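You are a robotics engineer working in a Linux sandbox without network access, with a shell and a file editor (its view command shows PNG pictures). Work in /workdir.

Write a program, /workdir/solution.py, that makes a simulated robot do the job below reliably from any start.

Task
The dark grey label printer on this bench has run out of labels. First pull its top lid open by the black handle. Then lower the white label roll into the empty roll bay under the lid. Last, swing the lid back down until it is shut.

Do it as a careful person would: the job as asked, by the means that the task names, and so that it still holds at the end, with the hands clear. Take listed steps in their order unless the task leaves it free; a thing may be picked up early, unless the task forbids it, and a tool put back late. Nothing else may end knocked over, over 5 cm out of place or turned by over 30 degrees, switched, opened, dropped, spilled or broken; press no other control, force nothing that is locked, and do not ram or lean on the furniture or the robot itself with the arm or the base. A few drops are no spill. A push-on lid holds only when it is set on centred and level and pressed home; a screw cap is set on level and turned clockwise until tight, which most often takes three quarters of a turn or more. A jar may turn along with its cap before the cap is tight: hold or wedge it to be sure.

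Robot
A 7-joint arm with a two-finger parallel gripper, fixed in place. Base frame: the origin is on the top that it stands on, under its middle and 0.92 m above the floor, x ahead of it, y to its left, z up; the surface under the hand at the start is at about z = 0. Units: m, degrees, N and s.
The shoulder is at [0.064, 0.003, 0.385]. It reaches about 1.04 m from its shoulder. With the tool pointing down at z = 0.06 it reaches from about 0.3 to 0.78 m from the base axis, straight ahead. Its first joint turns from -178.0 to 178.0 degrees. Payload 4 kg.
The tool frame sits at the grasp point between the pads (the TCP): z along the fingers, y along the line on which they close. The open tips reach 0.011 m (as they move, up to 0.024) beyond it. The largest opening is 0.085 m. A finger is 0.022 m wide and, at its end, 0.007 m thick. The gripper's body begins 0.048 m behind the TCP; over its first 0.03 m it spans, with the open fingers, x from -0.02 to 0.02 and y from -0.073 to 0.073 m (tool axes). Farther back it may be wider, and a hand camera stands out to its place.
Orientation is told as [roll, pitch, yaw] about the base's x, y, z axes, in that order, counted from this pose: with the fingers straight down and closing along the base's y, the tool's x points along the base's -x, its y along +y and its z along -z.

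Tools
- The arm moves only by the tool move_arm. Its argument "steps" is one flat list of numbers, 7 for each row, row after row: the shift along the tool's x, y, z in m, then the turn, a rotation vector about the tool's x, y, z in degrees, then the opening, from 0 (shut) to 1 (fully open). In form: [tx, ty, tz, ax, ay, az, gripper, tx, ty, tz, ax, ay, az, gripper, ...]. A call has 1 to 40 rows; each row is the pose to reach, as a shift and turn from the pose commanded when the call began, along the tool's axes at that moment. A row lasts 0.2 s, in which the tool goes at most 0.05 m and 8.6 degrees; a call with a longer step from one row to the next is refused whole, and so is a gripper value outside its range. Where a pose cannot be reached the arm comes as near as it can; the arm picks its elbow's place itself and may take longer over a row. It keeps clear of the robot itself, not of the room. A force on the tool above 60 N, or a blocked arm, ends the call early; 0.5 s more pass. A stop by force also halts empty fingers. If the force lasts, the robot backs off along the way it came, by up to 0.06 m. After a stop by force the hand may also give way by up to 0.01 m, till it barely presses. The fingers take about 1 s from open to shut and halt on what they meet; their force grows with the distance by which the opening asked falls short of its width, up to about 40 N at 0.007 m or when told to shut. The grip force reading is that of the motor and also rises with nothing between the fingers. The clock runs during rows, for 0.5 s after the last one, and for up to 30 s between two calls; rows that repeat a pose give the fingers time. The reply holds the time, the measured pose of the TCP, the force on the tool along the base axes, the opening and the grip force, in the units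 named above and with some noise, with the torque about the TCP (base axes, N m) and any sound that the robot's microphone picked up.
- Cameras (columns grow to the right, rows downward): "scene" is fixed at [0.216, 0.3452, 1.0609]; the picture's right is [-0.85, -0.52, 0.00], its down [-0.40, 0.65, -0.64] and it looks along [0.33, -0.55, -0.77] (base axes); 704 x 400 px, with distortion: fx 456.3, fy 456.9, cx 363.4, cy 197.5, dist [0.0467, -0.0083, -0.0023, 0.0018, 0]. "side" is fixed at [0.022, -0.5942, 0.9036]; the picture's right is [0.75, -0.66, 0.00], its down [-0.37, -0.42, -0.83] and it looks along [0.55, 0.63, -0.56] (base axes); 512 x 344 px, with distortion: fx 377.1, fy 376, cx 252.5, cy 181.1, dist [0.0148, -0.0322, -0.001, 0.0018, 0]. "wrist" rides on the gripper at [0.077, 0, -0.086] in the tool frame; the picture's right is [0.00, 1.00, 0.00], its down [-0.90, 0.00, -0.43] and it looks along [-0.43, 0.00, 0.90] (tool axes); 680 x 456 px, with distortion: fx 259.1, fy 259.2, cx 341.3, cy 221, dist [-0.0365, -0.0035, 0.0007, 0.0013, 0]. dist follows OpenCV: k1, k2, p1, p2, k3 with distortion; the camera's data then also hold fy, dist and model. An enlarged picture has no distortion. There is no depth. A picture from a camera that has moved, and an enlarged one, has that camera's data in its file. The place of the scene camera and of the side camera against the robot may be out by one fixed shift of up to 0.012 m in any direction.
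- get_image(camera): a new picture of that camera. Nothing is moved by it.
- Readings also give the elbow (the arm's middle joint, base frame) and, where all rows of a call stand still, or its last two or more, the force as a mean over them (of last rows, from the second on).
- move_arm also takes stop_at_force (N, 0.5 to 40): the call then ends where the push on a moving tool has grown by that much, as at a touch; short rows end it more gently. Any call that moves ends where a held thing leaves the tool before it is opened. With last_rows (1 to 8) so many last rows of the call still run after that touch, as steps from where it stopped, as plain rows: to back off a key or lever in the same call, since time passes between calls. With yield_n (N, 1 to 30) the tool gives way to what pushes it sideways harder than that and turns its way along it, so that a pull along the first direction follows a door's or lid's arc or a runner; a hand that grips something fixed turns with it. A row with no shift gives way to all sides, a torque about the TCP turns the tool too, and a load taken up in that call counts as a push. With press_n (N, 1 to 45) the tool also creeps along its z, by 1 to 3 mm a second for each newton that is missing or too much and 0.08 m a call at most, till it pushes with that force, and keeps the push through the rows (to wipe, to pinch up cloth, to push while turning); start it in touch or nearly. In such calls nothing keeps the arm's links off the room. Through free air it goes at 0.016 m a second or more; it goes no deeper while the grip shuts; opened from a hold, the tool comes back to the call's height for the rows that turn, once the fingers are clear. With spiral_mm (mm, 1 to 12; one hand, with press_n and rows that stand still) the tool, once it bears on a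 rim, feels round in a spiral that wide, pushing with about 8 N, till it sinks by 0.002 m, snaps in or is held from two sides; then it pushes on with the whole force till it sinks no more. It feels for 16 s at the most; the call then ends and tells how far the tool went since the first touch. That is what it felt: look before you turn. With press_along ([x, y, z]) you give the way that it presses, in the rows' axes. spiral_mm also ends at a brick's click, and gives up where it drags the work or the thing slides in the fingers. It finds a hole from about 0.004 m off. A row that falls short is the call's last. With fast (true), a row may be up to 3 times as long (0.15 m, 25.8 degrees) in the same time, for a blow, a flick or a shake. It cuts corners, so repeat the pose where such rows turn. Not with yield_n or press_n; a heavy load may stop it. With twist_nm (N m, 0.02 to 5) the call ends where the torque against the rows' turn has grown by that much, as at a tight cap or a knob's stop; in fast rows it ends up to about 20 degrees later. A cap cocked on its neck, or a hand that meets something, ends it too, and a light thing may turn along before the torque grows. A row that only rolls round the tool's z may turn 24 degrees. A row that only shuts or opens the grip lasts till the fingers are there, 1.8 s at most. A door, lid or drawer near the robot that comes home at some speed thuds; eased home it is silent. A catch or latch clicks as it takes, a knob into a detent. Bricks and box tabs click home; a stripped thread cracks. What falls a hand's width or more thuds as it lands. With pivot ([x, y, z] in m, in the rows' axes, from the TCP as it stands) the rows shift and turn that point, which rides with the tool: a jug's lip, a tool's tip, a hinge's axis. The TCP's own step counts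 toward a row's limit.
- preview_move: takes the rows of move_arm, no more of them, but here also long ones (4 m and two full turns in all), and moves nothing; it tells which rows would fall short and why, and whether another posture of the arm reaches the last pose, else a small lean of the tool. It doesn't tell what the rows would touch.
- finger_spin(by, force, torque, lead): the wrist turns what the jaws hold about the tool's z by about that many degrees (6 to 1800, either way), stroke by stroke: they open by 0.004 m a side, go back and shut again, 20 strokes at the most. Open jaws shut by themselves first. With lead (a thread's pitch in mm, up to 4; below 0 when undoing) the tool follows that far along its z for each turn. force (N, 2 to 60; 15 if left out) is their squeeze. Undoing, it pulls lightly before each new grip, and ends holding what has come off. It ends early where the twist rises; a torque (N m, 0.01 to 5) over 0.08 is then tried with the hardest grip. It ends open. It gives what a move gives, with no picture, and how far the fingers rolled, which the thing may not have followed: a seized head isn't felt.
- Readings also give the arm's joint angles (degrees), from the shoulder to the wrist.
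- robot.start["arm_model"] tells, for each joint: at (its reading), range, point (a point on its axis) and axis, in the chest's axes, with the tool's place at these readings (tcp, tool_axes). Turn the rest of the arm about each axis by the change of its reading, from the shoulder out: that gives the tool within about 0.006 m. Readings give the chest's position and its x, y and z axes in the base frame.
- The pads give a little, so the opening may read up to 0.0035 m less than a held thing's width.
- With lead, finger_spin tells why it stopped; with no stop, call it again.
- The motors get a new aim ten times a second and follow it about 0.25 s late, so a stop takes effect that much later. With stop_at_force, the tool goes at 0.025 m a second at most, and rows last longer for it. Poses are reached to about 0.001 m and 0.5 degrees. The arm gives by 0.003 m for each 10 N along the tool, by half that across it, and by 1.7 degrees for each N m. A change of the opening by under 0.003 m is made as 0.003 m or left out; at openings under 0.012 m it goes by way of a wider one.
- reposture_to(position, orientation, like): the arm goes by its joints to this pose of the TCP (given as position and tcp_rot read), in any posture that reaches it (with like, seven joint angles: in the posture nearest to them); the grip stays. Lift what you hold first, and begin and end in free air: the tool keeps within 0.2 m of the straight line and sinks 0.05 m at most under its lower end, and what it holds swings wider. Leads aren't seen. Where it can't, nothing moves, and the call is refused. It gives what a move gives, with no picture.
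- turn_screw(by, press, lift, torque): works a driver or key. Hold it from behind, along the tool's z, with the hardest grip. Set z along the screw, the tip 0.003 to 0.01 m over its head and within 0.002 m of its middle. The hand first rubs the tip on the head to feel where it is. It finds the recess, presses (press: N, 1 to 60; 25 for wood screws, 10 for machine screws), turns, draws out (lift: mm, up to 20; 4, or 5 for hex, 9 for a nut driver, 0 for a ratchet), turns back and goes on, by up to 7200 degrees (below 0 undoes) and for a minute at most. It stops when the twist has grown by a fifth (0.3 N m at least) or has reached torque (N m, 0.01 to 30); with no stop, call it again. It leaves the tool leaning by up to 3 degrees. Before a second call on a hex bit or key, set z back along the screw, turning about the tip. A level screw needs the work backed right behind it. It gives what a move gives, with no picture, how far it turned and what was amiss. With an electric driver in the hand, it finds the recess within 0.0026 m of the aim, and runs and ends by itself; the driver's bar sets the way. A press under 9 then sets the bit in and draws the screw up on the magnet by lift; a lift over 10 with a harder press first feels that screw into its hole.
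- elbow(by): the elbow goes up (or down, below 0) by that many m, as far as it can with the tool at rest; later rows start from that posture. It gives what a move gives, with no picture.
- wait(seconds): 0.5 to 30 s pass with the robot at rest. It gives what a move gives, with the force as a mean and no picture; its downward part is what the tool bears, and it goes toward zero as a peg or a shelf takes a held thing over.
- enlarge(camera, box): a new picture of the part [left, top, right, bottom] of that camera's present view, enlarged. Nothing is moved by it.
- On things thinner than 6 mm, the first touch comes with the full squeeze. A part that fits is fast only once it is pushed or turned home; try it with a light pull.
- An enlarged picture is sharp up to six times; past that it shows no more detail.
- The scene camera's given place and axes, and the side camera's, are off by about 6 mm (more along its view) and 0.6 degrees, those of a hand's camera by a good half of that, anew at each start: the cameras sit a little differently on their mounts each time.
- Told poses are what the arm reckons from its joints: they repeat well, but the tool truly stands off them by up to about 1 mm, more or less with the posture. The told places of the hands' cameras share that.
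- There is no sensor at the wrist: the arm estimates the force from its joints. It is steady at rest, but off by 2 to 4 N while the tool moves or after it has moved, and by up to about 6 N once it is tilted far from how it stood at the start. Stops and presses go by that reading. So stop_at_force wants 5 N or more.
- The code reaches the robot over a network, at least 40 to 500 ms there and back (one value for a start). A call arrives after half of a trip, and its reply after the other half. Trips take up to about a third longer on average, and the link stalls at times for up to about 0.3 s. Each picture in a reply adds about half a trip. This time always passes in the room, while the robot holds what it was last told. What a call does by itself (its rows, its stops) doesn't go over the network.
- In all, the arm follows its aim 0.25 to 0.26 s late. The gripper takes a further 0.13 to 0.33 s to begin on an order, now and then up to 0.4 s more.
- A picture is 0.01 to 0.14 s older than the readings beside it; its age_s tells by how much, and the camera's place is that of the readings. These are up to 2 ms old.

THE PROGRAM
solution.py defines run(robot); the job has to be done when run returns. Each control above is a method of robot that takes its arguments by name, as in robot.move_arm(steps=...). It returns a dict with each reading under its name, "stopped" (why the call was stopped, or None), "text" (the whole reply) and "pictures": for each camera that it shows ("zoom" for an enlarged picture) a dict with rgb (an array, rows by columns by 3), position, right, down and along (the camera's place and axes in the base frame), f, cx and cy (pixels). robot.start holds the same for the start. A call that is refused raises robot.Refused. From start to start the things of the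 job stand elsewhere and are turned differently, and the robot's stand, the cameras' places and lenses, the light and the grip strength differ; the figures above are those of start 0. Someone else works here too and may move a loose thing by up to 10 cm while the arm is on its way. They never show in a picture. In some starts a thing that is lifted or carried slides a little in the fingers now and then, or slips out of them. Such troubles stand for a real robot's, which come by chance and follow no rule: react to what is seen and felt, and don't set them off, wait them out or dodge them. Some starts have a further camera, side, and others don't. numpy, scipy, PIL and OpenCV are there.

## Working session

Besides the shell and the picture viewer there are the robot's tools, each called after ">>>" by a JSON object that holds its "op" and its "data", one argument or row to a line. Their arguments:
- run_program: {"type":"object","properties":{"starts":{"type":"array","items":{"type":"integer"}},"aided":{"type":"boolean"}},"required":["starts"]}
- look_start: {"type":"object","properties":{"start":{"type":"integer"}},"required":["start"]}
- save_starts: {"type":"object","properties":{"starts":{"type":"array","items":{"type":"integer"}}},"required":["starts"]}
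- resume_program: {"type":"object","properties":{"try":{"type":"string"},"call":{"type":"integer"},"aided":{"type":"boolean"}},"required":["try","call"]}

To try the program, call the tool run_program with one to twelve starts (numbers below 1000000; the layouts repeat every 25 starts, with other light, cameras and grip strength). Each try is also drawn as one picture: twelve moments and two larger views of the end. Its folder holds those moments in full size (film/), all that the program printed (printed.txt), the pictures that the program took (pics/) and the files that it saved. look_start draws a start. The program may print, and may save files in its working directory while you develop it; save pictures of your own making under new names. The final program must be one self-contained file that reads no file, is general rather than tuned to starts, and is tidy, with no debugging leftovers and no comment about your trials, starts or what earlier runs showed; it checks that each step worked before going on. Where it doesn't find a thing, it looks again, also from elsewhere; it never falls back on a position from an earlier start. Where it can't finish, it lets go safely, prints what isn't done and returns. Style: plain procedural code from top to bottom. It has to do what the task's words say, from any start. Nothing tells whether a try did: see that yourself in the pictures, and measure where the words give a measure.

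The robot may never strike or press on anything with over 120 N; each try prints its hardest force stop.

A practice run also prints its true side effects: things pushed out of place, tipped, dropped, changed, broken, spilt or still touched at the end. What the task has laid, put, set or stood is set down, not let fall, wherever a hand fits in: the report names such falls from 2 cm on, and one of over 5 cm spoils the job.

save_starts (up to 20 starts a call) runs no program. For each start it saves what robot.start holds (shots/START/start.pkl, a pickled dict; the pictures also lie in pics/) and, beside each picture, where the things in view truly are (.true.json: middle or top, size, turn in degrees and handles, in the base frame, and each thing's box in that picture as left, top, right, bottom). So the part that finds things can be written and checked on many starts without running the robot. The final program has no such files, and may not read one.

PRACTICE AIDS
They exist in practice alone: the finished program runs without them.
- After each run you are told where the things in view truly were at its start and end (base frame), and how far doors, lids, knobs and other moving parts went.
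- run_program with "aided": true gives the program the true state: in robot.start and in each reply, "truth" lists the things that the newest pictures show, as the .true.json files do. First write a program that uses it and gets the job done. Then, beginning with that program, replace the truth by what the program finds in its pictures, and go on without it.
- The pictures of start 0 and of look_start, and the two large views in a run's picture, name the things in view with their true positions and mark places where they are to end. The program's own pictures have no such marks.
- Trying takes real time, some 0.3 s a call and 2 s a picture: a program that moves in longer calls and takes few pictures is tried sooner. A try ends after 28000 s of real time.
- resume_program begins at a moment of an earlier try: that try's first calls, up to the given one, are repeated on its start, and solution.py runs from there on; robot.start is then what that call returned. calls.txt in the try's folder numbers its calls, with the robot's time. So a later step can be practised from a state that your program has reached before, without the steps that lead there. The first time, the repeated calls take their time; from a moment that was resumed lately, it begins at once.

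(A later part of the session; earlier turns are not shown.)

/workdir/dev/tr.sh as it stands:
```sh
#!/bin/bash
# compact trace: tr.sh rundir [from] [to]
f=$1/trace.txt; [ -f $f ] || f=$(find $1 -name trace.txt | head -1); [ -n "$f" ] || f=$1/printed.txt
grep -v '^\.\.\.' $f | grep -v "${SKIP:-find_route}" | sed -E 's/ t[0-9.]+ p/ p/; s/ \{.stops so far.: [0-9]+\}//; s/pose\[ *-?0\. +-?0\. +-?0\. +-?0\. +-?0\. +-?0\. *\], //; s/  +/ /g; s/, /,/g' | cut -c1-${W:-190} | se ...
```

```bash
cd /workdir; cat dev/p4.py; cat dev/mk.sh; cat dev/dbg.py
```

```text
# ---------------------------------------------------------------- the printer

def find_printer(rig):
    """Measure where the printer stands, and with it how the wrist camera truly sits on the hand."""
    views = [read_view(rig, picture, name) for name, picture in rig.robot.start["pictures"].items()]
    more_views, rejected = look_around(rig), []
    for _ in range(4):
        rig.printer = guess = guess_printer(views, rejected)
        middle = place(guess, (0, PRINTER_LENGTH / 2, PRINTER_TOP))
        inward = np.degrees(np.arctan2(-middle[1], -middle[0]))
        rolls = np.copysign(1, rig.now["joint angles"][6]) * np.array([135, 45, -45, -135])
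        close = [look_at(rig, middle, distance, [inward - roll])
                 for roll, distance in zip(rolls, (0.38, 0.28, 0.38, 0.28))]
        close = [view for view in close if view is not None]
        if len(close) >= 3:
            ends = [guess, guess @ shift(y=PRINTER_LENGTH) @ turn(Z, 180)]
            fits = [fit_model(close, PRINTER_MODEL, end, (0.02, 0.02, 0.001, 0, 0, 5), (0.003,) * 3 + (0.25,) * 3,
                              (30, 16, 8, 4, 2)) for end in ends]
            contrasts = [handle_contrast(close, printer) for printer, _, _ in fits]
            printer, mount, share = fits[np.argmax(contrasts)]
            if share > 0.55 and max(contrasts) - min(contrasts) > 0.15:
                rig.printer, rig.mount = printer, mount
                return
        again = guess_printer(views + close, rejected)
        if np.linalg.norm(place(again, (0, PRINTER_LENGTH / 2, PRINTER_TOP)) - middle) < 0.02:
            rejected.append(middle)
        views += close + list(islice(more_views, 6))
    raise Stuck("the printer was not found")


def fit_lid(rig, view, angle):
    """How well the lid's outline fits a view near this angle, and the angle at which it fits best."""
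    lid, _, share = fit_model([view], LID_MODEL, lid_pose(rig.printer, angle), (0, 0, 0, 4, 0, 0), searches=(12, 6, 3))
    return share, as_step(inverse(rig.printer) @ lid)[3]


def measure_lid(rig):
    """Look how far open the lid stands; from high above it, if it doesn't show where it should be.
    Tells whether it was seen."""
    share, angle = fit_lid(rig, look(rig), rig.lid)
    if share < 0.5 or abs(angle - rig.lid) > 3:
        headings = nearest_first(rig, heading_of(rig.printer) + np.array([0, 180]))
        view = look_at(rig, place(rig.printer, (0, 0.15, PRINTER_TOP)), 0.45, headings)
        share, angle = (0, None) if view is None else max(fit_lid(rig, view, angle) for angle in range(0, 101, 4))
    if share >= 0.5:
        rig.lid = max(angle, 0.0)
    return share >= 0.5


# ---------------------------------------------------------------- the lid
#
# The jaws take the handle's bar and pull the lid up as far as the arm can hold on. Where that is short
# of upright, one finger is hooked in behind the bar and takes it the rest of the way.
# A hold is a function that gives the tool's pose for a lid angle.

WIDE_OPEN, OPEN_ENOUGH = 92, 86
BAR_OPENING, BAR_BEYOND_TCP, SHUT_LEAN = 0.021, 0.012, -30


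def bar_hold(printer, top, lean, tilt, side):
    """The jaws shut on the bar, tilted along it. The hand rolls round the bar toward the lid's front
    edge as the lid rises, till it has the given lean at the top."""
    return lambda angle: (lid_pose(printer, angle) @ shift(*HANDLE)
                          @ turn(X, np.interp(angle, (0, top), (SHUT_LEAN, lean))) @ turn(Y, tilt)
                          @ turn(Z, side) @ DOWN @ shift(z=-BAR_BEYOND_TCP))


def finger_hold(printer, lean, tilt, side, closing):
    """The open jaws astride the lid's front edge: the far finger's back on the bar,
    or, for closing, its pad on the lid."""
    spot, off, depth = ((0, LID_LENGTH - LID_BEVEL, 0), 0, 0.012) if closing else (HANDLE, 0.0185, 0.005)
    return lambda angle: (lid_pose(printer, angle) @ shift(*spot) @ turn(X, lean - angle) @ turn(Y, tilt)
                          @ shift(0, off + FULL_OPENING / 2, -depth)
                          @ turn(Z, side) @ DOWN @ shift(z=-finger_tip(FULL_OPENING)))


def way_out(rig, pose, tip_over):
    """Poses from a hold on the lid to clear of it. Tipping the hand over on the way saves reach."""
    away = pose @ shift(z=-0.06)
    tips = place(away, (0, 0, 0.02))
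    return [pose, pose @ shift(z=-0.02), shift(*tips) @ turn(rig.printer[:3, 0], -tip_over) @ shift(*-tips) @ away]


def arc(hold, start, end, step):
    return [hold(angle) for angle in np.linspace(start, end, int(abs(end - start) / step) + 2)]


def plan_stroke(rig, hold, start, end, width):
    """How to swing the lid from start to end in this hold, or None if the arm can't."""
    hand = hand_shape(width)
    for tip_over in (0, 15):
        way_in = way_out(rig, hold(start), tip_over * (start > 30))[::-1]
        leaving = way_out(rig, hold(end), tip_over * (end > 30))
        ends = [(start, pose) for pose in way_in] + [(end, pose) for pose in leaving]
        if any(np.linalg.norm(place(pose, (0, 0, -0.31)) - rig.arm.points[1]) > 0.735 for _, pose in ends):
            continue
        if width == BAR_OPENING and any(lid_gap(place_balls(pose, hand), lid_pose(rig.printer, angle)) < 0.0005
                                        or room_gap(rig, place_balls(pose, hand)) < 0.004 for angle, pose in ends):
            continue
        way = ends[:3] + [(angle, hold(angle)) for angle in np.linspace(start, end, 7)[1:-1]] + ends[3:]
        if (best := easiest_start(rig, way, hand, 0.02)) is not None:
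            return SimpleNamespace(hold=hold, width=width, start=start, end=end, tip_over=tip_over,
                                   strain=best[0], joints=best[1])
    return None


def easiest_stroke(rig, strokes):
    """Of some planned strokes, the one that is least awkward and nearest to the present posture, or None."""
    return min(filter(None, strokes), default=None,
               key=lambda stroke: stroke.strain + 0.1 * np.abs(stroke.joints - rig.now["joint angles"]).sum())


def plan_bar_stroke(rig, opening):
    """The stroke with the jaws on the bar that opens the lid widest, or shuts it from widest open."""
    for top in np.arange(WIDE_OPEN, 50, -2) if opening else np.arange(rig.lid, -0.1, -2):
        start, end = (rig.lid, top) if opening else (top, 0)
        stroke = easiest_stroke(rig, (
            plan_stroke(rig, bar_hold(rig.printer, max(top, 50), lean, tilt, side), start, end, BAR_OPENING)
            for lean, tilt, side in product((-55, -62, -69, -75), (0, 15, -15, 30, -30), (0, 180))))
        if stroke is not None:
            return stroke
    raise Stuck("the handle's way is out of reach")


def plan_finger_stroke(rig, ends, closing):
    """The stroke with one finger to the first of these angles that is in reach, or None."""
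    for end, tilt, backward in product(ends, (0, 15, -15), range(95, 121 if closing else 111, 5)):
        holds = [finger_hold(rig.printer, max(end, rig.lid) - backward, tilt, side, closing) for side in (0, 180)]
        stroke = easiest_stroke(rig, (plan_stroke(rig, hold, rig.lid, end, FULL_OPENING) for hold in holds))
        if stroke is not None:
            return stroke
    return None


def lid_way_out(rig, stroke, angle):
    return way_out(rig, stroke.hold(angle), stroke.tip_over * (angle > 30))


def reach_lid(rig, stroke, play):
    """Go to the beginning of a stroke, off by so many degrees. Tells whether the fingers are in place."""
    set_jaws(rig, stroke.width)
    if not travel(rig, lid_way_out(rig, stroke, rig.lid)[-1], stroke.joints):
        return False
    way = lid_way_out(rig, stroke, rig.lid + play)
    if move(rig, way[::-1], stop_at_force=12):
        return True
    move(rig, way[-1:], speed=0.05)
    return False


def leave_lid(rig, stroke, play):
    """Let go of the lid and draw the hand clear."""
    set_jaws(rig, stroke.width)
    move(rig, lid_way_out(rig, stroke, rig.lid + play), speed=0.05)


def swing_lid(rig, stroke, end, speed, **options):
    """Follow the lid's arc, and note the angle that the hand got to."""
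    angles = np.linspace(rig.lid, end, int(abs(end - rig.lid) / 0.25) + 2)
    move(rig, arc(stroke.hold, rig.lid, end, 40 * speed), speed=speed, **options)
    rig.lid = min(angles, key=lambda angle: np.linalg.norm(stroke.hold(angle)[:3, 3] - rig.now["position"]))


def swing_by_bar(rig, stroke):
    """Swing the lid by its handle; a lid that is to shut is eased down till it rests on the printer."""
    if not reach_lid(rig, stroke, 0):
        return
    set_jaws(rig, 0)
    if grips(rig, BAR_THICKNESS, 0.004):
        swing_lid(rig, stroke, max(stroke.end, min(rig.lid, 4)), 0.06)
        if stroke.end == 0 and rig.lid < 6:
            swing_lid(rig, stroke, -2, 0.01, stop_at_force=14)
    leave_lid(rig, stroke, 0)


def swing_by_finger(rig, stroke):
    way = np.sign(stroke.end - rig.lid)
    if reach_lid(rig, stroke, -1.2 * way):
        swing_lid(rig, stroke, stroke.end, 0.04)
        leave_lid(rig, stroke, -0.4 * way)


def open_lid(rig):
    for _ in range(5):
        stroke = plan_bar_stroke(rig, True)
        if stroke.end > rig.lid + 6:
            swing_by_bar(rig, stroke)
        elif (stroke := plan_finger_stroke(rig, np.arange(WIDE_OPEN, rig.lid + 3, -2), False)) is not None:
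            swing_by_finger(rig, stroke)
        else:
            break
        if measure_lid(rig) and rig.lid >= OPEN_ENOUGH:
            return
    if rig.lid < 70:
        raise Stuck("the lid did not come open")


def shut_lid(rig):
    for _ in range(6):
        stroke = plan_bar_stroke(rig, False)
        if stroke.start == rig.lid:
            swing_by_bar(rig, stroke)
        elif (stroke := plan_finger_stroke(rig, [stroke.start - 6], True)) is not None:
            swing_by_finger(rig, stroke)
        felt = rig.lid
        if measure_lid(rig) and max(felt, rig.lid) < 1.5:
            return
    raise Stuck("the lid did not shut")


# ---------------------------------------------------------------- the roll

GRIP_DEPTH, ROLL_OPENING = 0.03, 0.056
LIFTING_REACH = 0.69                    # from the shoulder; stretched out farther, the arm can't lift the roll


def roll_grip(finger, tilt=0.0):
    """The tool's pose in the roll's frame: one finger in the core, the other outside toward +y."""
    return (shift(0, WALL_MIDDLE, 0.0003 * tilt - GRIP_DEPTH) @ turn(X, -tilt)
            @ turn(Z, finger) @ DOWN @ shift(z=-finger_tip(ROLL_WALL)))


def spot_roll(rig, view, near=(0, 0), within=1.1):
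    """The top of the standing roll that shows best in a view, roughly; or None."""
    found = [(score, top) for score, top in guess_rolls(view, ROLL_HEIGHT, near, within) if score > 0.55]
    return max(found, key=lambda pair: pair[0])[1] if found else None


def measure_roll(rig, view, near):
    """The pose of the standing roll near a place, or None."""
    top = spot_roll(rig, view, near, 0.25)
    roll, _, share = fit_model([view], ROLL_MODEL, shift(*(near if top is None else top)), (0.01, 0.01, 0.001, 0, 0, 0))
    return roll if share > 0.6 else None


def find_roll(rig):
    for view in look_around(rig):
        top = spot_roll(rig, view)
        close = None if top is None else look_at(rig, top, 0.25, nearest_first(rig, range(0, 360, 30)))
        roll = None if close is None else measure_roll(rig, close, top)
        if roll is not None:
            return roll
    raise Stuck("the roll was not found")


def over_bay(rig, height):
    """The roll's pose in line with the bay, with its foot at this height."""
    return rig.printer @ shift(0, BAY_MIDDLE, height + ROLL_HEIGHT)


def plan_lowering(rig, grip):
    """The strain and the posture over the bay from which the roll can be lowered in this grip, or None."""
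    way = [(rig.lid, over_bay(rig, height) @ grip) for height in np.linspace(PRINTER_TOP + 0.035, BAY_FLOOR, 5)]
    return easiest_start(rig, way, hand_shape(ROLL_WALL), 0.008)


def plan_pick(rig, roll):
    """The turned roll frame, the finger for the core, the tilt and the posture with which to take the roll."""
    hand = hand_shape(ROLL_OPENING)
    lowerings = {finger: plan for finger in (0, 180) if (plan := plan_lowering(rig, roll_grip(finger))) is not None}
    for tilt in (0, 6, 12, 18, 25, 32):
        options = []
        for heading, finger in product(range(0, 360, 15), lowerings):
            turned = roll @ turn(Z, heading)
            way = [(rig.lid, turned @ shift(z=rise) @ roll_grip(finger, tilt)) for rise in (0.055, 0.025, 0)]
            gap = min(room_gap(rig, place_balls(pose, hand), rig.lid) for _, pose in way)
            if gap > 0.006 and (plan := easiest_start(rig, way, hand, 0.008)) is not None:
                cost = plan[0] + lowerings[finger][0] + 0.05 * abs(plan[1][6]) - 2000 * min(gap, 0.04)
                options.append((cost, turned, finger, tilt, plan[1]))
        if options:
            return min(options, key=lambda option: option[0])[1:]
    raise Stuck("the roll is out of reach")


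def draw_in(rig, roll, finger):
    """Slide the gripped roll over the bench to where the arm can lift it. Gives its pose there."""
    inward = np.r_[rig.arm.points[1, :2] - roll[:2, 3], 0]
    inward *= 1 - LIFTING_REACH / np.linalg.norm(inward)
    body = np.c_[ROLL_CORNERS[:48], np.zeros(48)]
    for swing in (0, 25, -25, 45, -45):
        nearer = shift(*place(turn(Z, swing), inward) / np.cos(np.radians(swing))) @ roll
        if room_gap(rig, place_balls(nearer, body)) > 0.015:
            move(rig, [shift(z=0.003) @ nearer @ roll_grip(finger)], speed=0.04)
            move(rig, [shift(z=-0.003) @ rig.aim], speed=0.02)
            return nearer
    return roll


def holds_roll(rig):
    return grips(rig, ROLL_WALL, 0.008)


def measure_held(rig):
    """Look how the roll sits in the hand. Tells whether it is still there."""
    view = look(rig)
    tool = tool_pose(rig.now)
    roll, _, share = fit_model([view], ROLL_MODEL, tool @ rig.held, (0.005, 0.005, 0.008, 6, 6, 0))
    if not holds_roll(rig):
        rig.held = None
    elif share > 0.5:
        rig.held = inverse(tool) @ roll
    return rig.held is not None


def pick_roll(rig):
    """Find the roll, take it by its wall and lift it a little. Tells whether it is held."""
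    set_jaws(rig, ROLL_OPENING)
    roll = find_roll(rig)
    for _ in range(4):
        turned, finger, tilt, joints = plan_pick(rig, roll)
        grip = roll_grip(finger, tilt)
        if not travel(rig, turned @ shift(z=0.055) @ grip, joints):
            return False
        roll = measure_roll(rig, look(rig), roll[:3, 3])
        if roll is None:
            return False
        if np.linalg.norm(roll[:3, 3] - turned[:3, 3]) < 0.008:
            break
    else:
        return False
    turned[:3, 3] = roll[:3, 3]
    above = turned @ shift(z=0.055) @ grip
    if move(rig, [turned @ shift(z=0.04) @ grip]) and move(rig, [turned @ grip], stop_at_force=8):
        set_jaws(rig, 0)
    too_far = tilt > 0 or joints[1] > 68
    if too_far and rig.now["finger_force"] > 10:
        draw_in(rig, turned, finger)
    if too_far or not holds_roll(rig):
        set_jaws(rig, ROLL_OPENING)
        move(rig, [shift(z=0.055) @ rig.aim], speed=0.06)
        return False
    rig.held, rig.home = inverse(roll_grip(finger)), turned
    move(rig, [above], speed=0.06)
    return measure_held(rig)


def lower_roll(rig):
    """Carry the roll over the bay, stand it on the bay's floor and let go. Tells whether that worked."""
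    grip = inverse(rig.held)
    plan = plan_lowering(rig, grip)
    if plan is None or not travel(rig, over_bay(rig, PRINTER_TOP + 0.035) @ grip, plan[1]) or not measure_held(rig):
        return False
    grip = inverse(rig.held)
    move(rig, [over_bay(rig, PRINTER_TOP + 0.02) @ grip, over_bay(rig, BAY_RIM + 0.015) @ grip], speed=0.05)
    move(rig, [over_bay(rig, BAY_FLOOR - 0.008) @ grip], stop_at_force=10)
    foot = place(tool_pose(rig.now) @ rig.held, (0, 0, -ROLL_HEIGHT))[2]
    if not holds_roll(rig) or foot > BAY_FLOOR + 0.008:
        move(rig, [over_bay(rig, PRINTER_TOP + 0.035) @ grip], speed=0.06)
        return False
    set_jaws(rig, ROLL_OPENING - 0.003)
    rig.held = None
    move(rig, [shift(z=0.05) @ rig.aim], speed=0.05)
    move(rig, [over_bay(rig, PRINTER_TOP) @ grip])
    return True


def roll_is_in_bay(rig):
    roll, _, share = fit_model([look(rig)], ROLL_MODEL, over_bay(rig, BAY_FLOOR), (0.005, 0.01, 0.01, 0, 0, 0))
    return share > 0.5 and np.linalg.norm(roll[:3, 3] - over_bay(rig, BAY_FLOOR)[:3, 3]) < 0.02


def load_roll(rig):
    for _ in range(6):
        if (rig.held is not None or pick_roll(rig)) and lower_roll(rig) and roll_is_in_bay(rig):
            return
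    raise Stuck("the roll did not get into the bay")


# ---------------------------------------------------------------- the job

def run(robot):
    start = robot.start
    rig = SimpleNamespace(robot=robot, now=start, aim=tool_pose(start), width=FULL_OPENING, arm=read_arm(start),
                          fixed_cameras=[name for name in start["pictures"] if name != "wrist"],
                          mount=np.eye(4), printer=None, lid=0.0, held=None, home=None)
    steps = [("find the printer", find_printer), ("open the lid", open_lid),
             ("put the roll in the bay", load_roll), ("shut the lid", shut_lid)]
    for index, (_, step) in enumerate(steps):
        try:
            step(rig)
        except (Stuck, robot.Refused) as reason:
            print(f"Stopped: {reason}. Not done: {', '.join(name for name, _ in steps[index:])}.")
            return
    print("Done: the roll stands in the bay and the lid is shut.")
#!/bin/bash
cd /workdir
cat dev/p1.py dev/p2.py dev/p3.py dev/p4.py > dev/sol.py
cp dev/sol.py solution.py
if [ "$1" != final ]; then
echo "TRACE='find_printer fit_lid measure_lid plan_bar_stroke plan_finger_stroke plan_pick spot_roll measure_roll measure_held roll_is_in_bay find_route reach_lid draw_in $EXTRA'.split()" >> solution.py
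cat dev/dbg.py >> solution.py
fi


# ======== development tracing (not part of the final program)
_print = print
def print(*a):
    with open('trace.txt', 'a') as f: _print(*a, file=f)
    if str(a[0])[:4] in ('Done', 'Stop'): _print(*a)
import time as _time, functools as _ft
np.set_printoptions(precision=4, suppress=True, linewidth=200)
def _fmt(v):
    if isinstance(v, np.ndarray) and v.shape == (4, 4): return 'pose' + str(as_step(v).round(4))
    if isinstance(v, np.ndarray): return (str(v.round(3)) if v.size < 7 else str(v.round().astype(int).tolist())) if v.size < 50 else 'arr'
    if isinstance(v, SimpleNamespace): return 'view' if hasattr(v, 'rgb') else str({k: ({n: round(float(c.cell_contents)) for n, c in zip(x.__code__.co_freevars, x.__closure__) if n in ('lean', 'tilt', 'side')} if k == 'hold' else _fmt(x)) for k, x in vars(v).items()})
    if isinstance(v, (tuple, list)): return '(' + ', '.join(_fmt(x) for x in v) + ')'
    if isinstance(v, (float, np.floating)): return f'{v:.3f}'
    return str(v)
def _trace(name):
    fn = globals()[name]
    @_ft.wraps(fn)
    def w(*a, **k):
        t = _time.process_time(); out = fn(*a, **k); t = _time.process_time() - t
        print(f'# {name} -> {_fmt(out)}' + (f' [{t:.1f}s]' if t > 1 else ''))
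        if name == 'find_printer': print('#   printer', _fmt(a[0].printer), 'mount', _fmt(a[0].mount))
        if name == 'measure_held' and a[0].held is not None: print('#   held', _fmt(a[0].held @ DOWN))
        return out
    globals()[name] = w
for _n in TRACE: _trace(_n)
import pickle as _pk
_look = look
def look(rig, camera='wrist'):
    v = _look(rig, camera)
    with open('views.pkl', 'ab') as f:
        _pk.dump(dict(n=rig.robot.n, cam=camera, rgb=v.rgb.astype(np.uint8), free=v.free.astype(bool), pose=v.pose, lens=v.lens, distortion=v.distortion,
                      truth=dict(rig.robot.last), printer=rig.printer, held=rig.held, lid=rig.lid, tool=tool_pose(rig.now), opening=rig.now['opening']), f)
    return v
class _Robot:
    def __init__(s, r): s.r = r; s.start = r.start; s.Refused = r.Refused; s.n = 0; s.last = {}
    def __getattr__(s, name):
        def call(**k):
            s.n += 1
            try: r = getattr(s.r, name)(**k)
            except s.Refused as e: print(s.n, name, 'REFUSED', e); raise
            msg = f'{s.n} {name[:6]}'
            if 'position' in r and name != 'wait':
                msg += f" t{r['t']} p{r['position']} r{r['tcp_rot']} F{r['force']} op{r['opening']}/{r['finger_force']} q{[round(v) for v in r['joint angles']]}"
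            ex = {a: b for a, b in r.items() if a not in ('t','position','tcp_rot','force','torque','opening','finger_force','joint angles','stopped','text','pictures','elbow','chest position','chest axes','truth','mean force') and 'joints allow' not in a and 'stopped' not in a}
            if r.get('stopped'): msg += ' STOP ' + r['stopped'][:110]
            if ex: msg += ' ' + str(ex)
            for t in r.get('truth') or []:
                key = t['name'].split()[-1]
                val = t['now'] if key == 'lid' else (t['centre'], t['tilt'], t.get('yaw')) if key == 'roll' else None
                if val is not None and s.last.get(key) != val: s.last[key] = val; msg += f' TRUE {key} {val}'
            if name not in ('wait','get_image') or 'TRUE' in msg: print(msg)
            return r
        return call
_run = run
def run(robot):
    for t in robot.start.get('truth') or []: print('TRUE', {k: v for k, v in t.items() if k in ('name', 'pivot', 'axis', 'centre')})
    _run(_Robot(robot))
```

```bash
cd /workdir; ls runs | tail -15; dev/tr.sh runs/013_start11 | cut -c1-260 | sed -n 1,200p | grep -n -A22 -B8 REFUSED; grep REFUSED runs/013_start11/trace.txt
```

```text
012_start11
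012_start3
012_start6
013_start1
013_start10
013_start11
013_start12
013_start2
013_start3
013_start4
013_start5
013_start6
013_start7
013_start8
013_start9
80-74 move_a p[0.2882,0.5006,0.1953] r[0.2,0.1,-44.9] F[-0.2,-0.8,-4.9] op0.0384/27.5 q[64,44,-1,81,1,54,69] STOP stopped in row 7: the force on the tool changed by as much as was asked; the co
81-75 move_a p[0.2875,0.4996,0.1951] r[-0.7,0.0,-44.9] F[0.3,-1.0,0.0] op0.0532/0.0 q[64,45,-2,80,1,56,69] TRUE roll ([0.312,0.525,0.142],0,73.0)
82-76 move_a p[0.2883,0.5002,0.2454] r[-0.7,0.1,-44.9] F[-0.4,-0.2,-0.6] op0.0532/0.0 q[64,41,-2,77,1,63,69]
83-77 move_a p[0.2885,0.501,0.3693] r[-1.6,-0.1,-44.8] F[0.1,-0.6,0.8] op0.0532/0.1 q[64,36,-1,62,0,83,70]
84-# roll_is_in_bay -> True
85-# plan_bar_stroke -> {'hold': {'lean': -75,'side': 180,'tilt': -15},'width': '0.021','start': '66.436','end': '0','tip_over': '15','strain': '21.712','joints': '[56,25,0,49,-11,80,82]'}
86-# plan_finger_stroke -> {'hold': {'lean': -20,'side': 180,'tilt': 0},'width': '0.085','start': '90.436','end': '60.436','tip_over': '15','strain': '6.687','joints': '[68,24,0,53,14,71,66]'}
87-80 move_a p[0.2887,0.5012,0.3687] r[-1.6,-0.1,-44.8] F[0.1,-0.7,0.9] op0.0851/0.1 q[64,36,-1,62,0,83,70]
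88:81 reposture_to REFUSED it found no way there; nothing moved
89-# reach_lid -> False
90-# fit_lid -> (0.000,90.436)
91-84 repost p[0.2753,0.4306,0.6213] r[11.4,4.1,-44.3] F[0.6,0.0,-0.1] op0.0851/0.1 q[61,19,-4,45,1,104,71]
92-# fit_lid -> (0.515,-4.310)
93-# fit_lid -> (0.515,-4.225)
94-# fit_lid -> (0.510,-4.142)
95-# fit_lid -> (0.510,-4.033)
96-# fit_lid -> (0.510,-3.923)
97-# fit_lid -> (0.510,-3.828)
98-# fit_lid -> (0.139,19.253)
99-# fit_lid -> (0.103,27.213)
100-# fit_lid -> (0.103,27.244)
101-# fit_lid -> (0.017,37.234)
102-# fit_lid -> (0.083,41.366)
103-# fit_lid -> (0.033,44.697)
104-# fit_lid -> (0.044,45.293)
105-# fit_lid -> (0.045,56.187)
106-# fit_lid -> (0.148,59.332)
107-# fit_lid -> (0.148,59.344)
108-# fit_lid -> (0.345,64.456)
109-# fit_lid -> (0.345,64.474)
110-# fit_lid -> (0.339,64.505)
81 reposture_to REFUSED it found no way there; nothing moved
```

>>> {"op": "run_program", "data": {
  "starts": [25,26,27,28,29,30,31,32,33,34,35,36],
  "aided": true
}}

```text
start 25: the program ran to its end; ended at 160 s after 66 calls; force stops 0; side effects: none; picture: runs/014_start25/film.png
truly, at the start (base frame, m): invoice label printer lid middle [0.65, -0.08, 0.261], turned to -0.0 degrees (shut 0.0, open 100.0); label roll middle [0.423, -0.077, 0.052], turned 135.0 degrees
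truly, at the end (base frame, m): invoice label printer lid middle [0.65, -0.08, 0.261], turned to -0.0 degrees (shut 0.0, open 100.0); label roll middle [0.651, -0.092, 0.142], turned 74.0 degrees
truly, parts that move: invoice label printer lid turns from 0 (shut) to 100 (open) degrees: -0 at the start, -0 to 91.7 on the way, -0 at the end
Done: the roll stands in the bay and the lid is shut.

start 26: the program ran to its end; ended at 160 s after 68 calls; force stops 0; side effects: none; picture: runs/014_start26/film.png
truly, at the start (base frame, m): invoice label printer lid middle [0.516, 0.403, 0.261], turned to -0.0 degrees (shut 0.0, open 100.0); label roll middle [0.29, -0.13, 0.052], turned -123.0 degrees
truly, at the end (base frame, m): invoice label printer lid middle [0.516, 0.403, 0.261], turned to -0.0 degrees (shut 0.0, open 100.0); label roll middle [0.525, 0.396, 0.142], turned 30.0 degrees
truly, parts that move: invoice label printer lid turns from 0 (shut) to 100 (open) degrees: -0 at the start, -0 to 90.8 on the way, -0 at the end
Done: the roll stands in the bay and the lid is shut.

start 27: the program ran to its end; ended at 147 s after 64 calls; force stops 0; side effects: none; picture: runs/014_start27/film.png
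truly, at the start (base frame, m): invoice label printer lid middle [0.587, 0.191, 0.261], turned to -0.0 degrees (shut 0.0, open 100.0); label roll middle [0.324, 0.058, 0.052], turned -71.0 degrees
truly, at the end (base frame, m): invoice label printer lid middle [0.587, 0.191, 0.261], turned to -0.0 degrees (shut 0.0, open 100.0); label roll middle [0.595, 0.186, 0.142], turned 50.0 degrees
truly, parts that move: invoice label printer lid turns from 0 (shut) to 100 (open) degrees: -0 at the start, -0 to 88.2 on the way, -0 at the end
Done: the roll stands in the bay and the lid is shut.

start 28: the program ran to its end; ended at 205 s after 85 calls; force stops 0; side effects: none; picture: runs/014_start28/film.png
truly, at the start (base frame, m): invoice label printer lid middle [0.445, 0.304, 0.261], turned to -0.0 degrees (shut 0.0, open 100.0); label roll middle [0.684, 0.15, 0.052], turned -170.0 degrees
truly, at the end (base frame, m): invoice label printer lid middle [0.445, 0.304, 0.261], turned to -0.0 degrees (shut 0.0, open 100.0); label roll middle [0.453, 0.314, 0.142], turned 129.0 degrees
truly, parts that move: invoice label printer lid turns from 0 (shut) to 100 (open) degrees: -0 at the start, -0 to 90.6 on the way, -0 at the end
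Done: the roll stands in the bay and the lid is shut.

start 29: the program ran to its end; ended at 175 s after 82 calls; force stops 0; side effects: none; picture: runs/014_start29/film.png
truly, at the start (base frame, m): invoice label printer lid middle [0.657, 0.191, 0.261], turned to -0.0 degrees (shut 0.0, open 100.0); label roll middle [0.515, -0.106, 0.052], turned 125.0 degrees
truly, at the end (base frame, m): invoice label printer lid middle [0.657, 0.191, 0.261], turned to -0.0 degrees (shut 0.0, open 100.0); label roll middle [0.666, 0.184, 0.142], turned -176.0 degrees
truly, parts that move: invoice label printer lid turns from 0 (shut) to 100 (open) degrees: -0 at the start, -0 to 90.4 on the way, -0 at the end
Done: the roll stands in the bay and the lid is shut.

start 30: the program ran to its end; ended at 240 s after 107 calls; force stops 0; side effects: none; picture: runs/014_start30/film.png
truly, at the start (base frame, m): invoice label printer lid middle [0.53, 0.1, 0.261], turned to -0.0 degrees (shut 0.0, open 100.0); label roll middle [0.571, -0.28, 0.052], turned 158.0 degrees
truly, at the end (base frame, m): invoice label printer lid middle [0.53, 0.1, 0.261], turned to -0.0 degrees (shut 0.0, open 100.0); label roll middle [0.54, 0.101, 0.142], turned 97.0 degrees
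truly, parts that move: invoice label printer lid turns from 0 (shut) to 100 (open) degrees: -0 at the start, -0 to 89.9 on the way, -0 at the end
Done: the roll stands in the bay and the lid is shut.

start 31: the program ran to its end; ended at 360 s after 169 calls; force stops 0; side effects: none; picture: runs/014_start31/film.png
truly, at the start (base frame, m): invoice label printer lid middle [0.516, -0.233, 0.261], turned to -0.0 degrees (shut 0.0, open 100.0); label roll middle [0.008, -0.814, 0.052], turned -9.0 degrees
truly, at the end (base frame, m): invoice label printer lid middle [0.61, -0.327, 0.41], turned to 90.4 degrees (shut 0.0, open 100.0); label roll middle [0.013, -0.694, 0.052], turned -6.0 degrees
truly, parts that move: invoice label printer lid turns from 0 (shut) to 100 (open) degrees: -0 at the start, -0 to 90.4 on the way, 90.4 at the end
Stopped: the roll did not get into the bay. Not done: put the roll in the bay, shut the lid.

start 32: the program ran to its end; ended at 181 s after 83 calls; force stops 0; side effects: none; picture: runs/014_start32/film.png
truly, at the start (base frame, m): invoice label printer lid middle [0.445, 0.304, 0.261], turned to -0.0 degrees (shut 0.0, open 100.0); label roll middle [0.59, 0.016, 0.052], turned 172.0 degrees
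truly, at the end (base frame, m): invoice label printer lid middle [0.445, 0.304, 0.261], turned to -0.0 degrees (shut 0.0, open 100.0); label roll middle [0.452, 0.312, 0.142], turned 127.0 degrees; invoice label printer power switch middle [0.184, 0.13, 0.151], turned to -0.0 degrees (shut 0.0, open 90.0)
truly, parts that move: invoice label printer lid turns from 0 (shut) to 100 (open) degrees: -0 at the start, -0 to 90.2 on the way, -0 at the end; invoice label printer power switch turns from 0 (shut) to 90 (open) degrees: -0 at the start, -0 to -0 on the way, -0 at the end
Done: the roll stands in the bay and the lid is shut.

start 33: the program ran to its end; ended at 150 s after 67 calls; force stops 0; side effects: none; picture: runs/014_start33/film.png
truly, at the start (base frame, m): invoice label printer lid middle [0.545, -0.375, 0.261], turned to -0.0 degrees (shut 0.0, open 100.0); label roll middle [0.382, 0.069, 0.052], turned 30.0 degrees
truly, at the end (base frame, m): invoice label printer lid middle [0.545, -0.375, 0.261], turned to -0.0 degrees (shut 0.0, open 100.0); label roll middle [0.539, -0.383, 0.142], turned 15.0 degrees; invoice label printer print button middle [0.757, -0.162, 0.151], slid to -0.0 (shut 0.0, open 0.004); invoice label printer power switch middle [0.806, -0.201, 0.151], turned to -0.0 degrees (shut 0.0, open 90.0)
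truly, parts that move: invoice label printer lid turns from 0 (shut) to 100 (open) degrees: -0 at the start, -0 to 91.5 on the way, -0 at the end; invoice label printer print button slides from 0 (shut) to 4 (open) mm: -0 at the start, -0 to -0 on the way, -0 at the end; invoice label printer power switch turns from 0 (shut) to 90 (open) degrees: -0 at the start, -0 to -0 on the way, -0 at the end
Done: the roll stands in the bay and the lid is shut.

start 34: the program ran to its end; ended at 188 s after 81 calls; force stops 0; side effects: none; picture: runs/014_start34/film.png
truly, at the start (base frame, m): invoice label printer lid middle [0.445, 0.304, 0.261], turned to -0.0 degrees (shut 0.0, open 100.0); label roll middle [0.745, -0.05, 0.052], turned -175.0 degrees
truly, at the end (base frame, m): invoice label printer lid middle [0.445, 0.304, 0.261], turned to -0.0 degrees (shut 0.0, open 100.0); label roll middle [0.454, 0.312, 0.142], turned -39.0 degrees; invoice label printer power switch middle [0.184, 0.13, 0.151], turned to -0.0 degrees (shut 0.0, open 90.0)
truly, parts that move: invoice label printer lid turns from 0 (shut) to 100 (open) degrees: -0 at the start, -0 to 90.5 on the way, -0 at the end; invoice label printer power switch turns from 0 (shut) to 90 (open) degrees: -0 at the start, -0 to -0 on the way, -0 at the end
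Done: the roll stands in the bay and the lid is shut.

start 35: the program ran to its end; ended at 185 s after 85 calls; force stops 0; side effects: none; picture: runs/014_start35/film.png
truly, at the start (base frame, m): invoice label printer lid middle [0.445, 0.304, 0.261], turned to -0.0 degrees (shut 0.0, open 100.0); label roll middle [0.581, -0.197, 0.052], turned -83.0 degrees
truly, at the end (base frame, m): invoice label printer lid middle [0.445, 0.304, 0.261], turned to -0.0 degrees (shut 0.0, open 100.0); label roll middle [0.453, 0.312, 0.142], turned 66.0 degrees
truly, parts that move: invoice label printer lid turns from 0 (shut) to 100 (open) degrees: -0 at the start, -0 to 90.3 on the way, -0 at the end
Done: the roll stands in the bay and the lid is shut.

start 36: the program ran to its end; ended at 196 s after 104 calls; force stops 0; side effects: none; picture: runs/014_start36/film.png
truly, at the start (base frame, m): invoice label printer lid middle [0.304, 0.516, 0.261], turned to -0.0 degrees (shut 0.0, open 100.0); label roll middle [0.837, -0.06, 0.052], turned -60.0 degrees
truly, at the end (base frame, m): invoice label printer lid middle [0.304, 0.516, 0.261], turned to -0.0 degrees (shut 0.0, open 100.0); label roll middle [0.313, 0.524, 0.142], turned 72.0 degrees
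truly, parts that move: invoice label printer lid turns from 0 (shut) to 100 (open) degrees: -0 at the start, -0 to 90.7 on the way, -0 at the end; invoice label printer power switch turns from 0 (shut) to 90 (open) degrees: -0 at the start, -0 to -0 on the way, -0 at the end
Done: the roll stands in the bay and the lid is shut.
```

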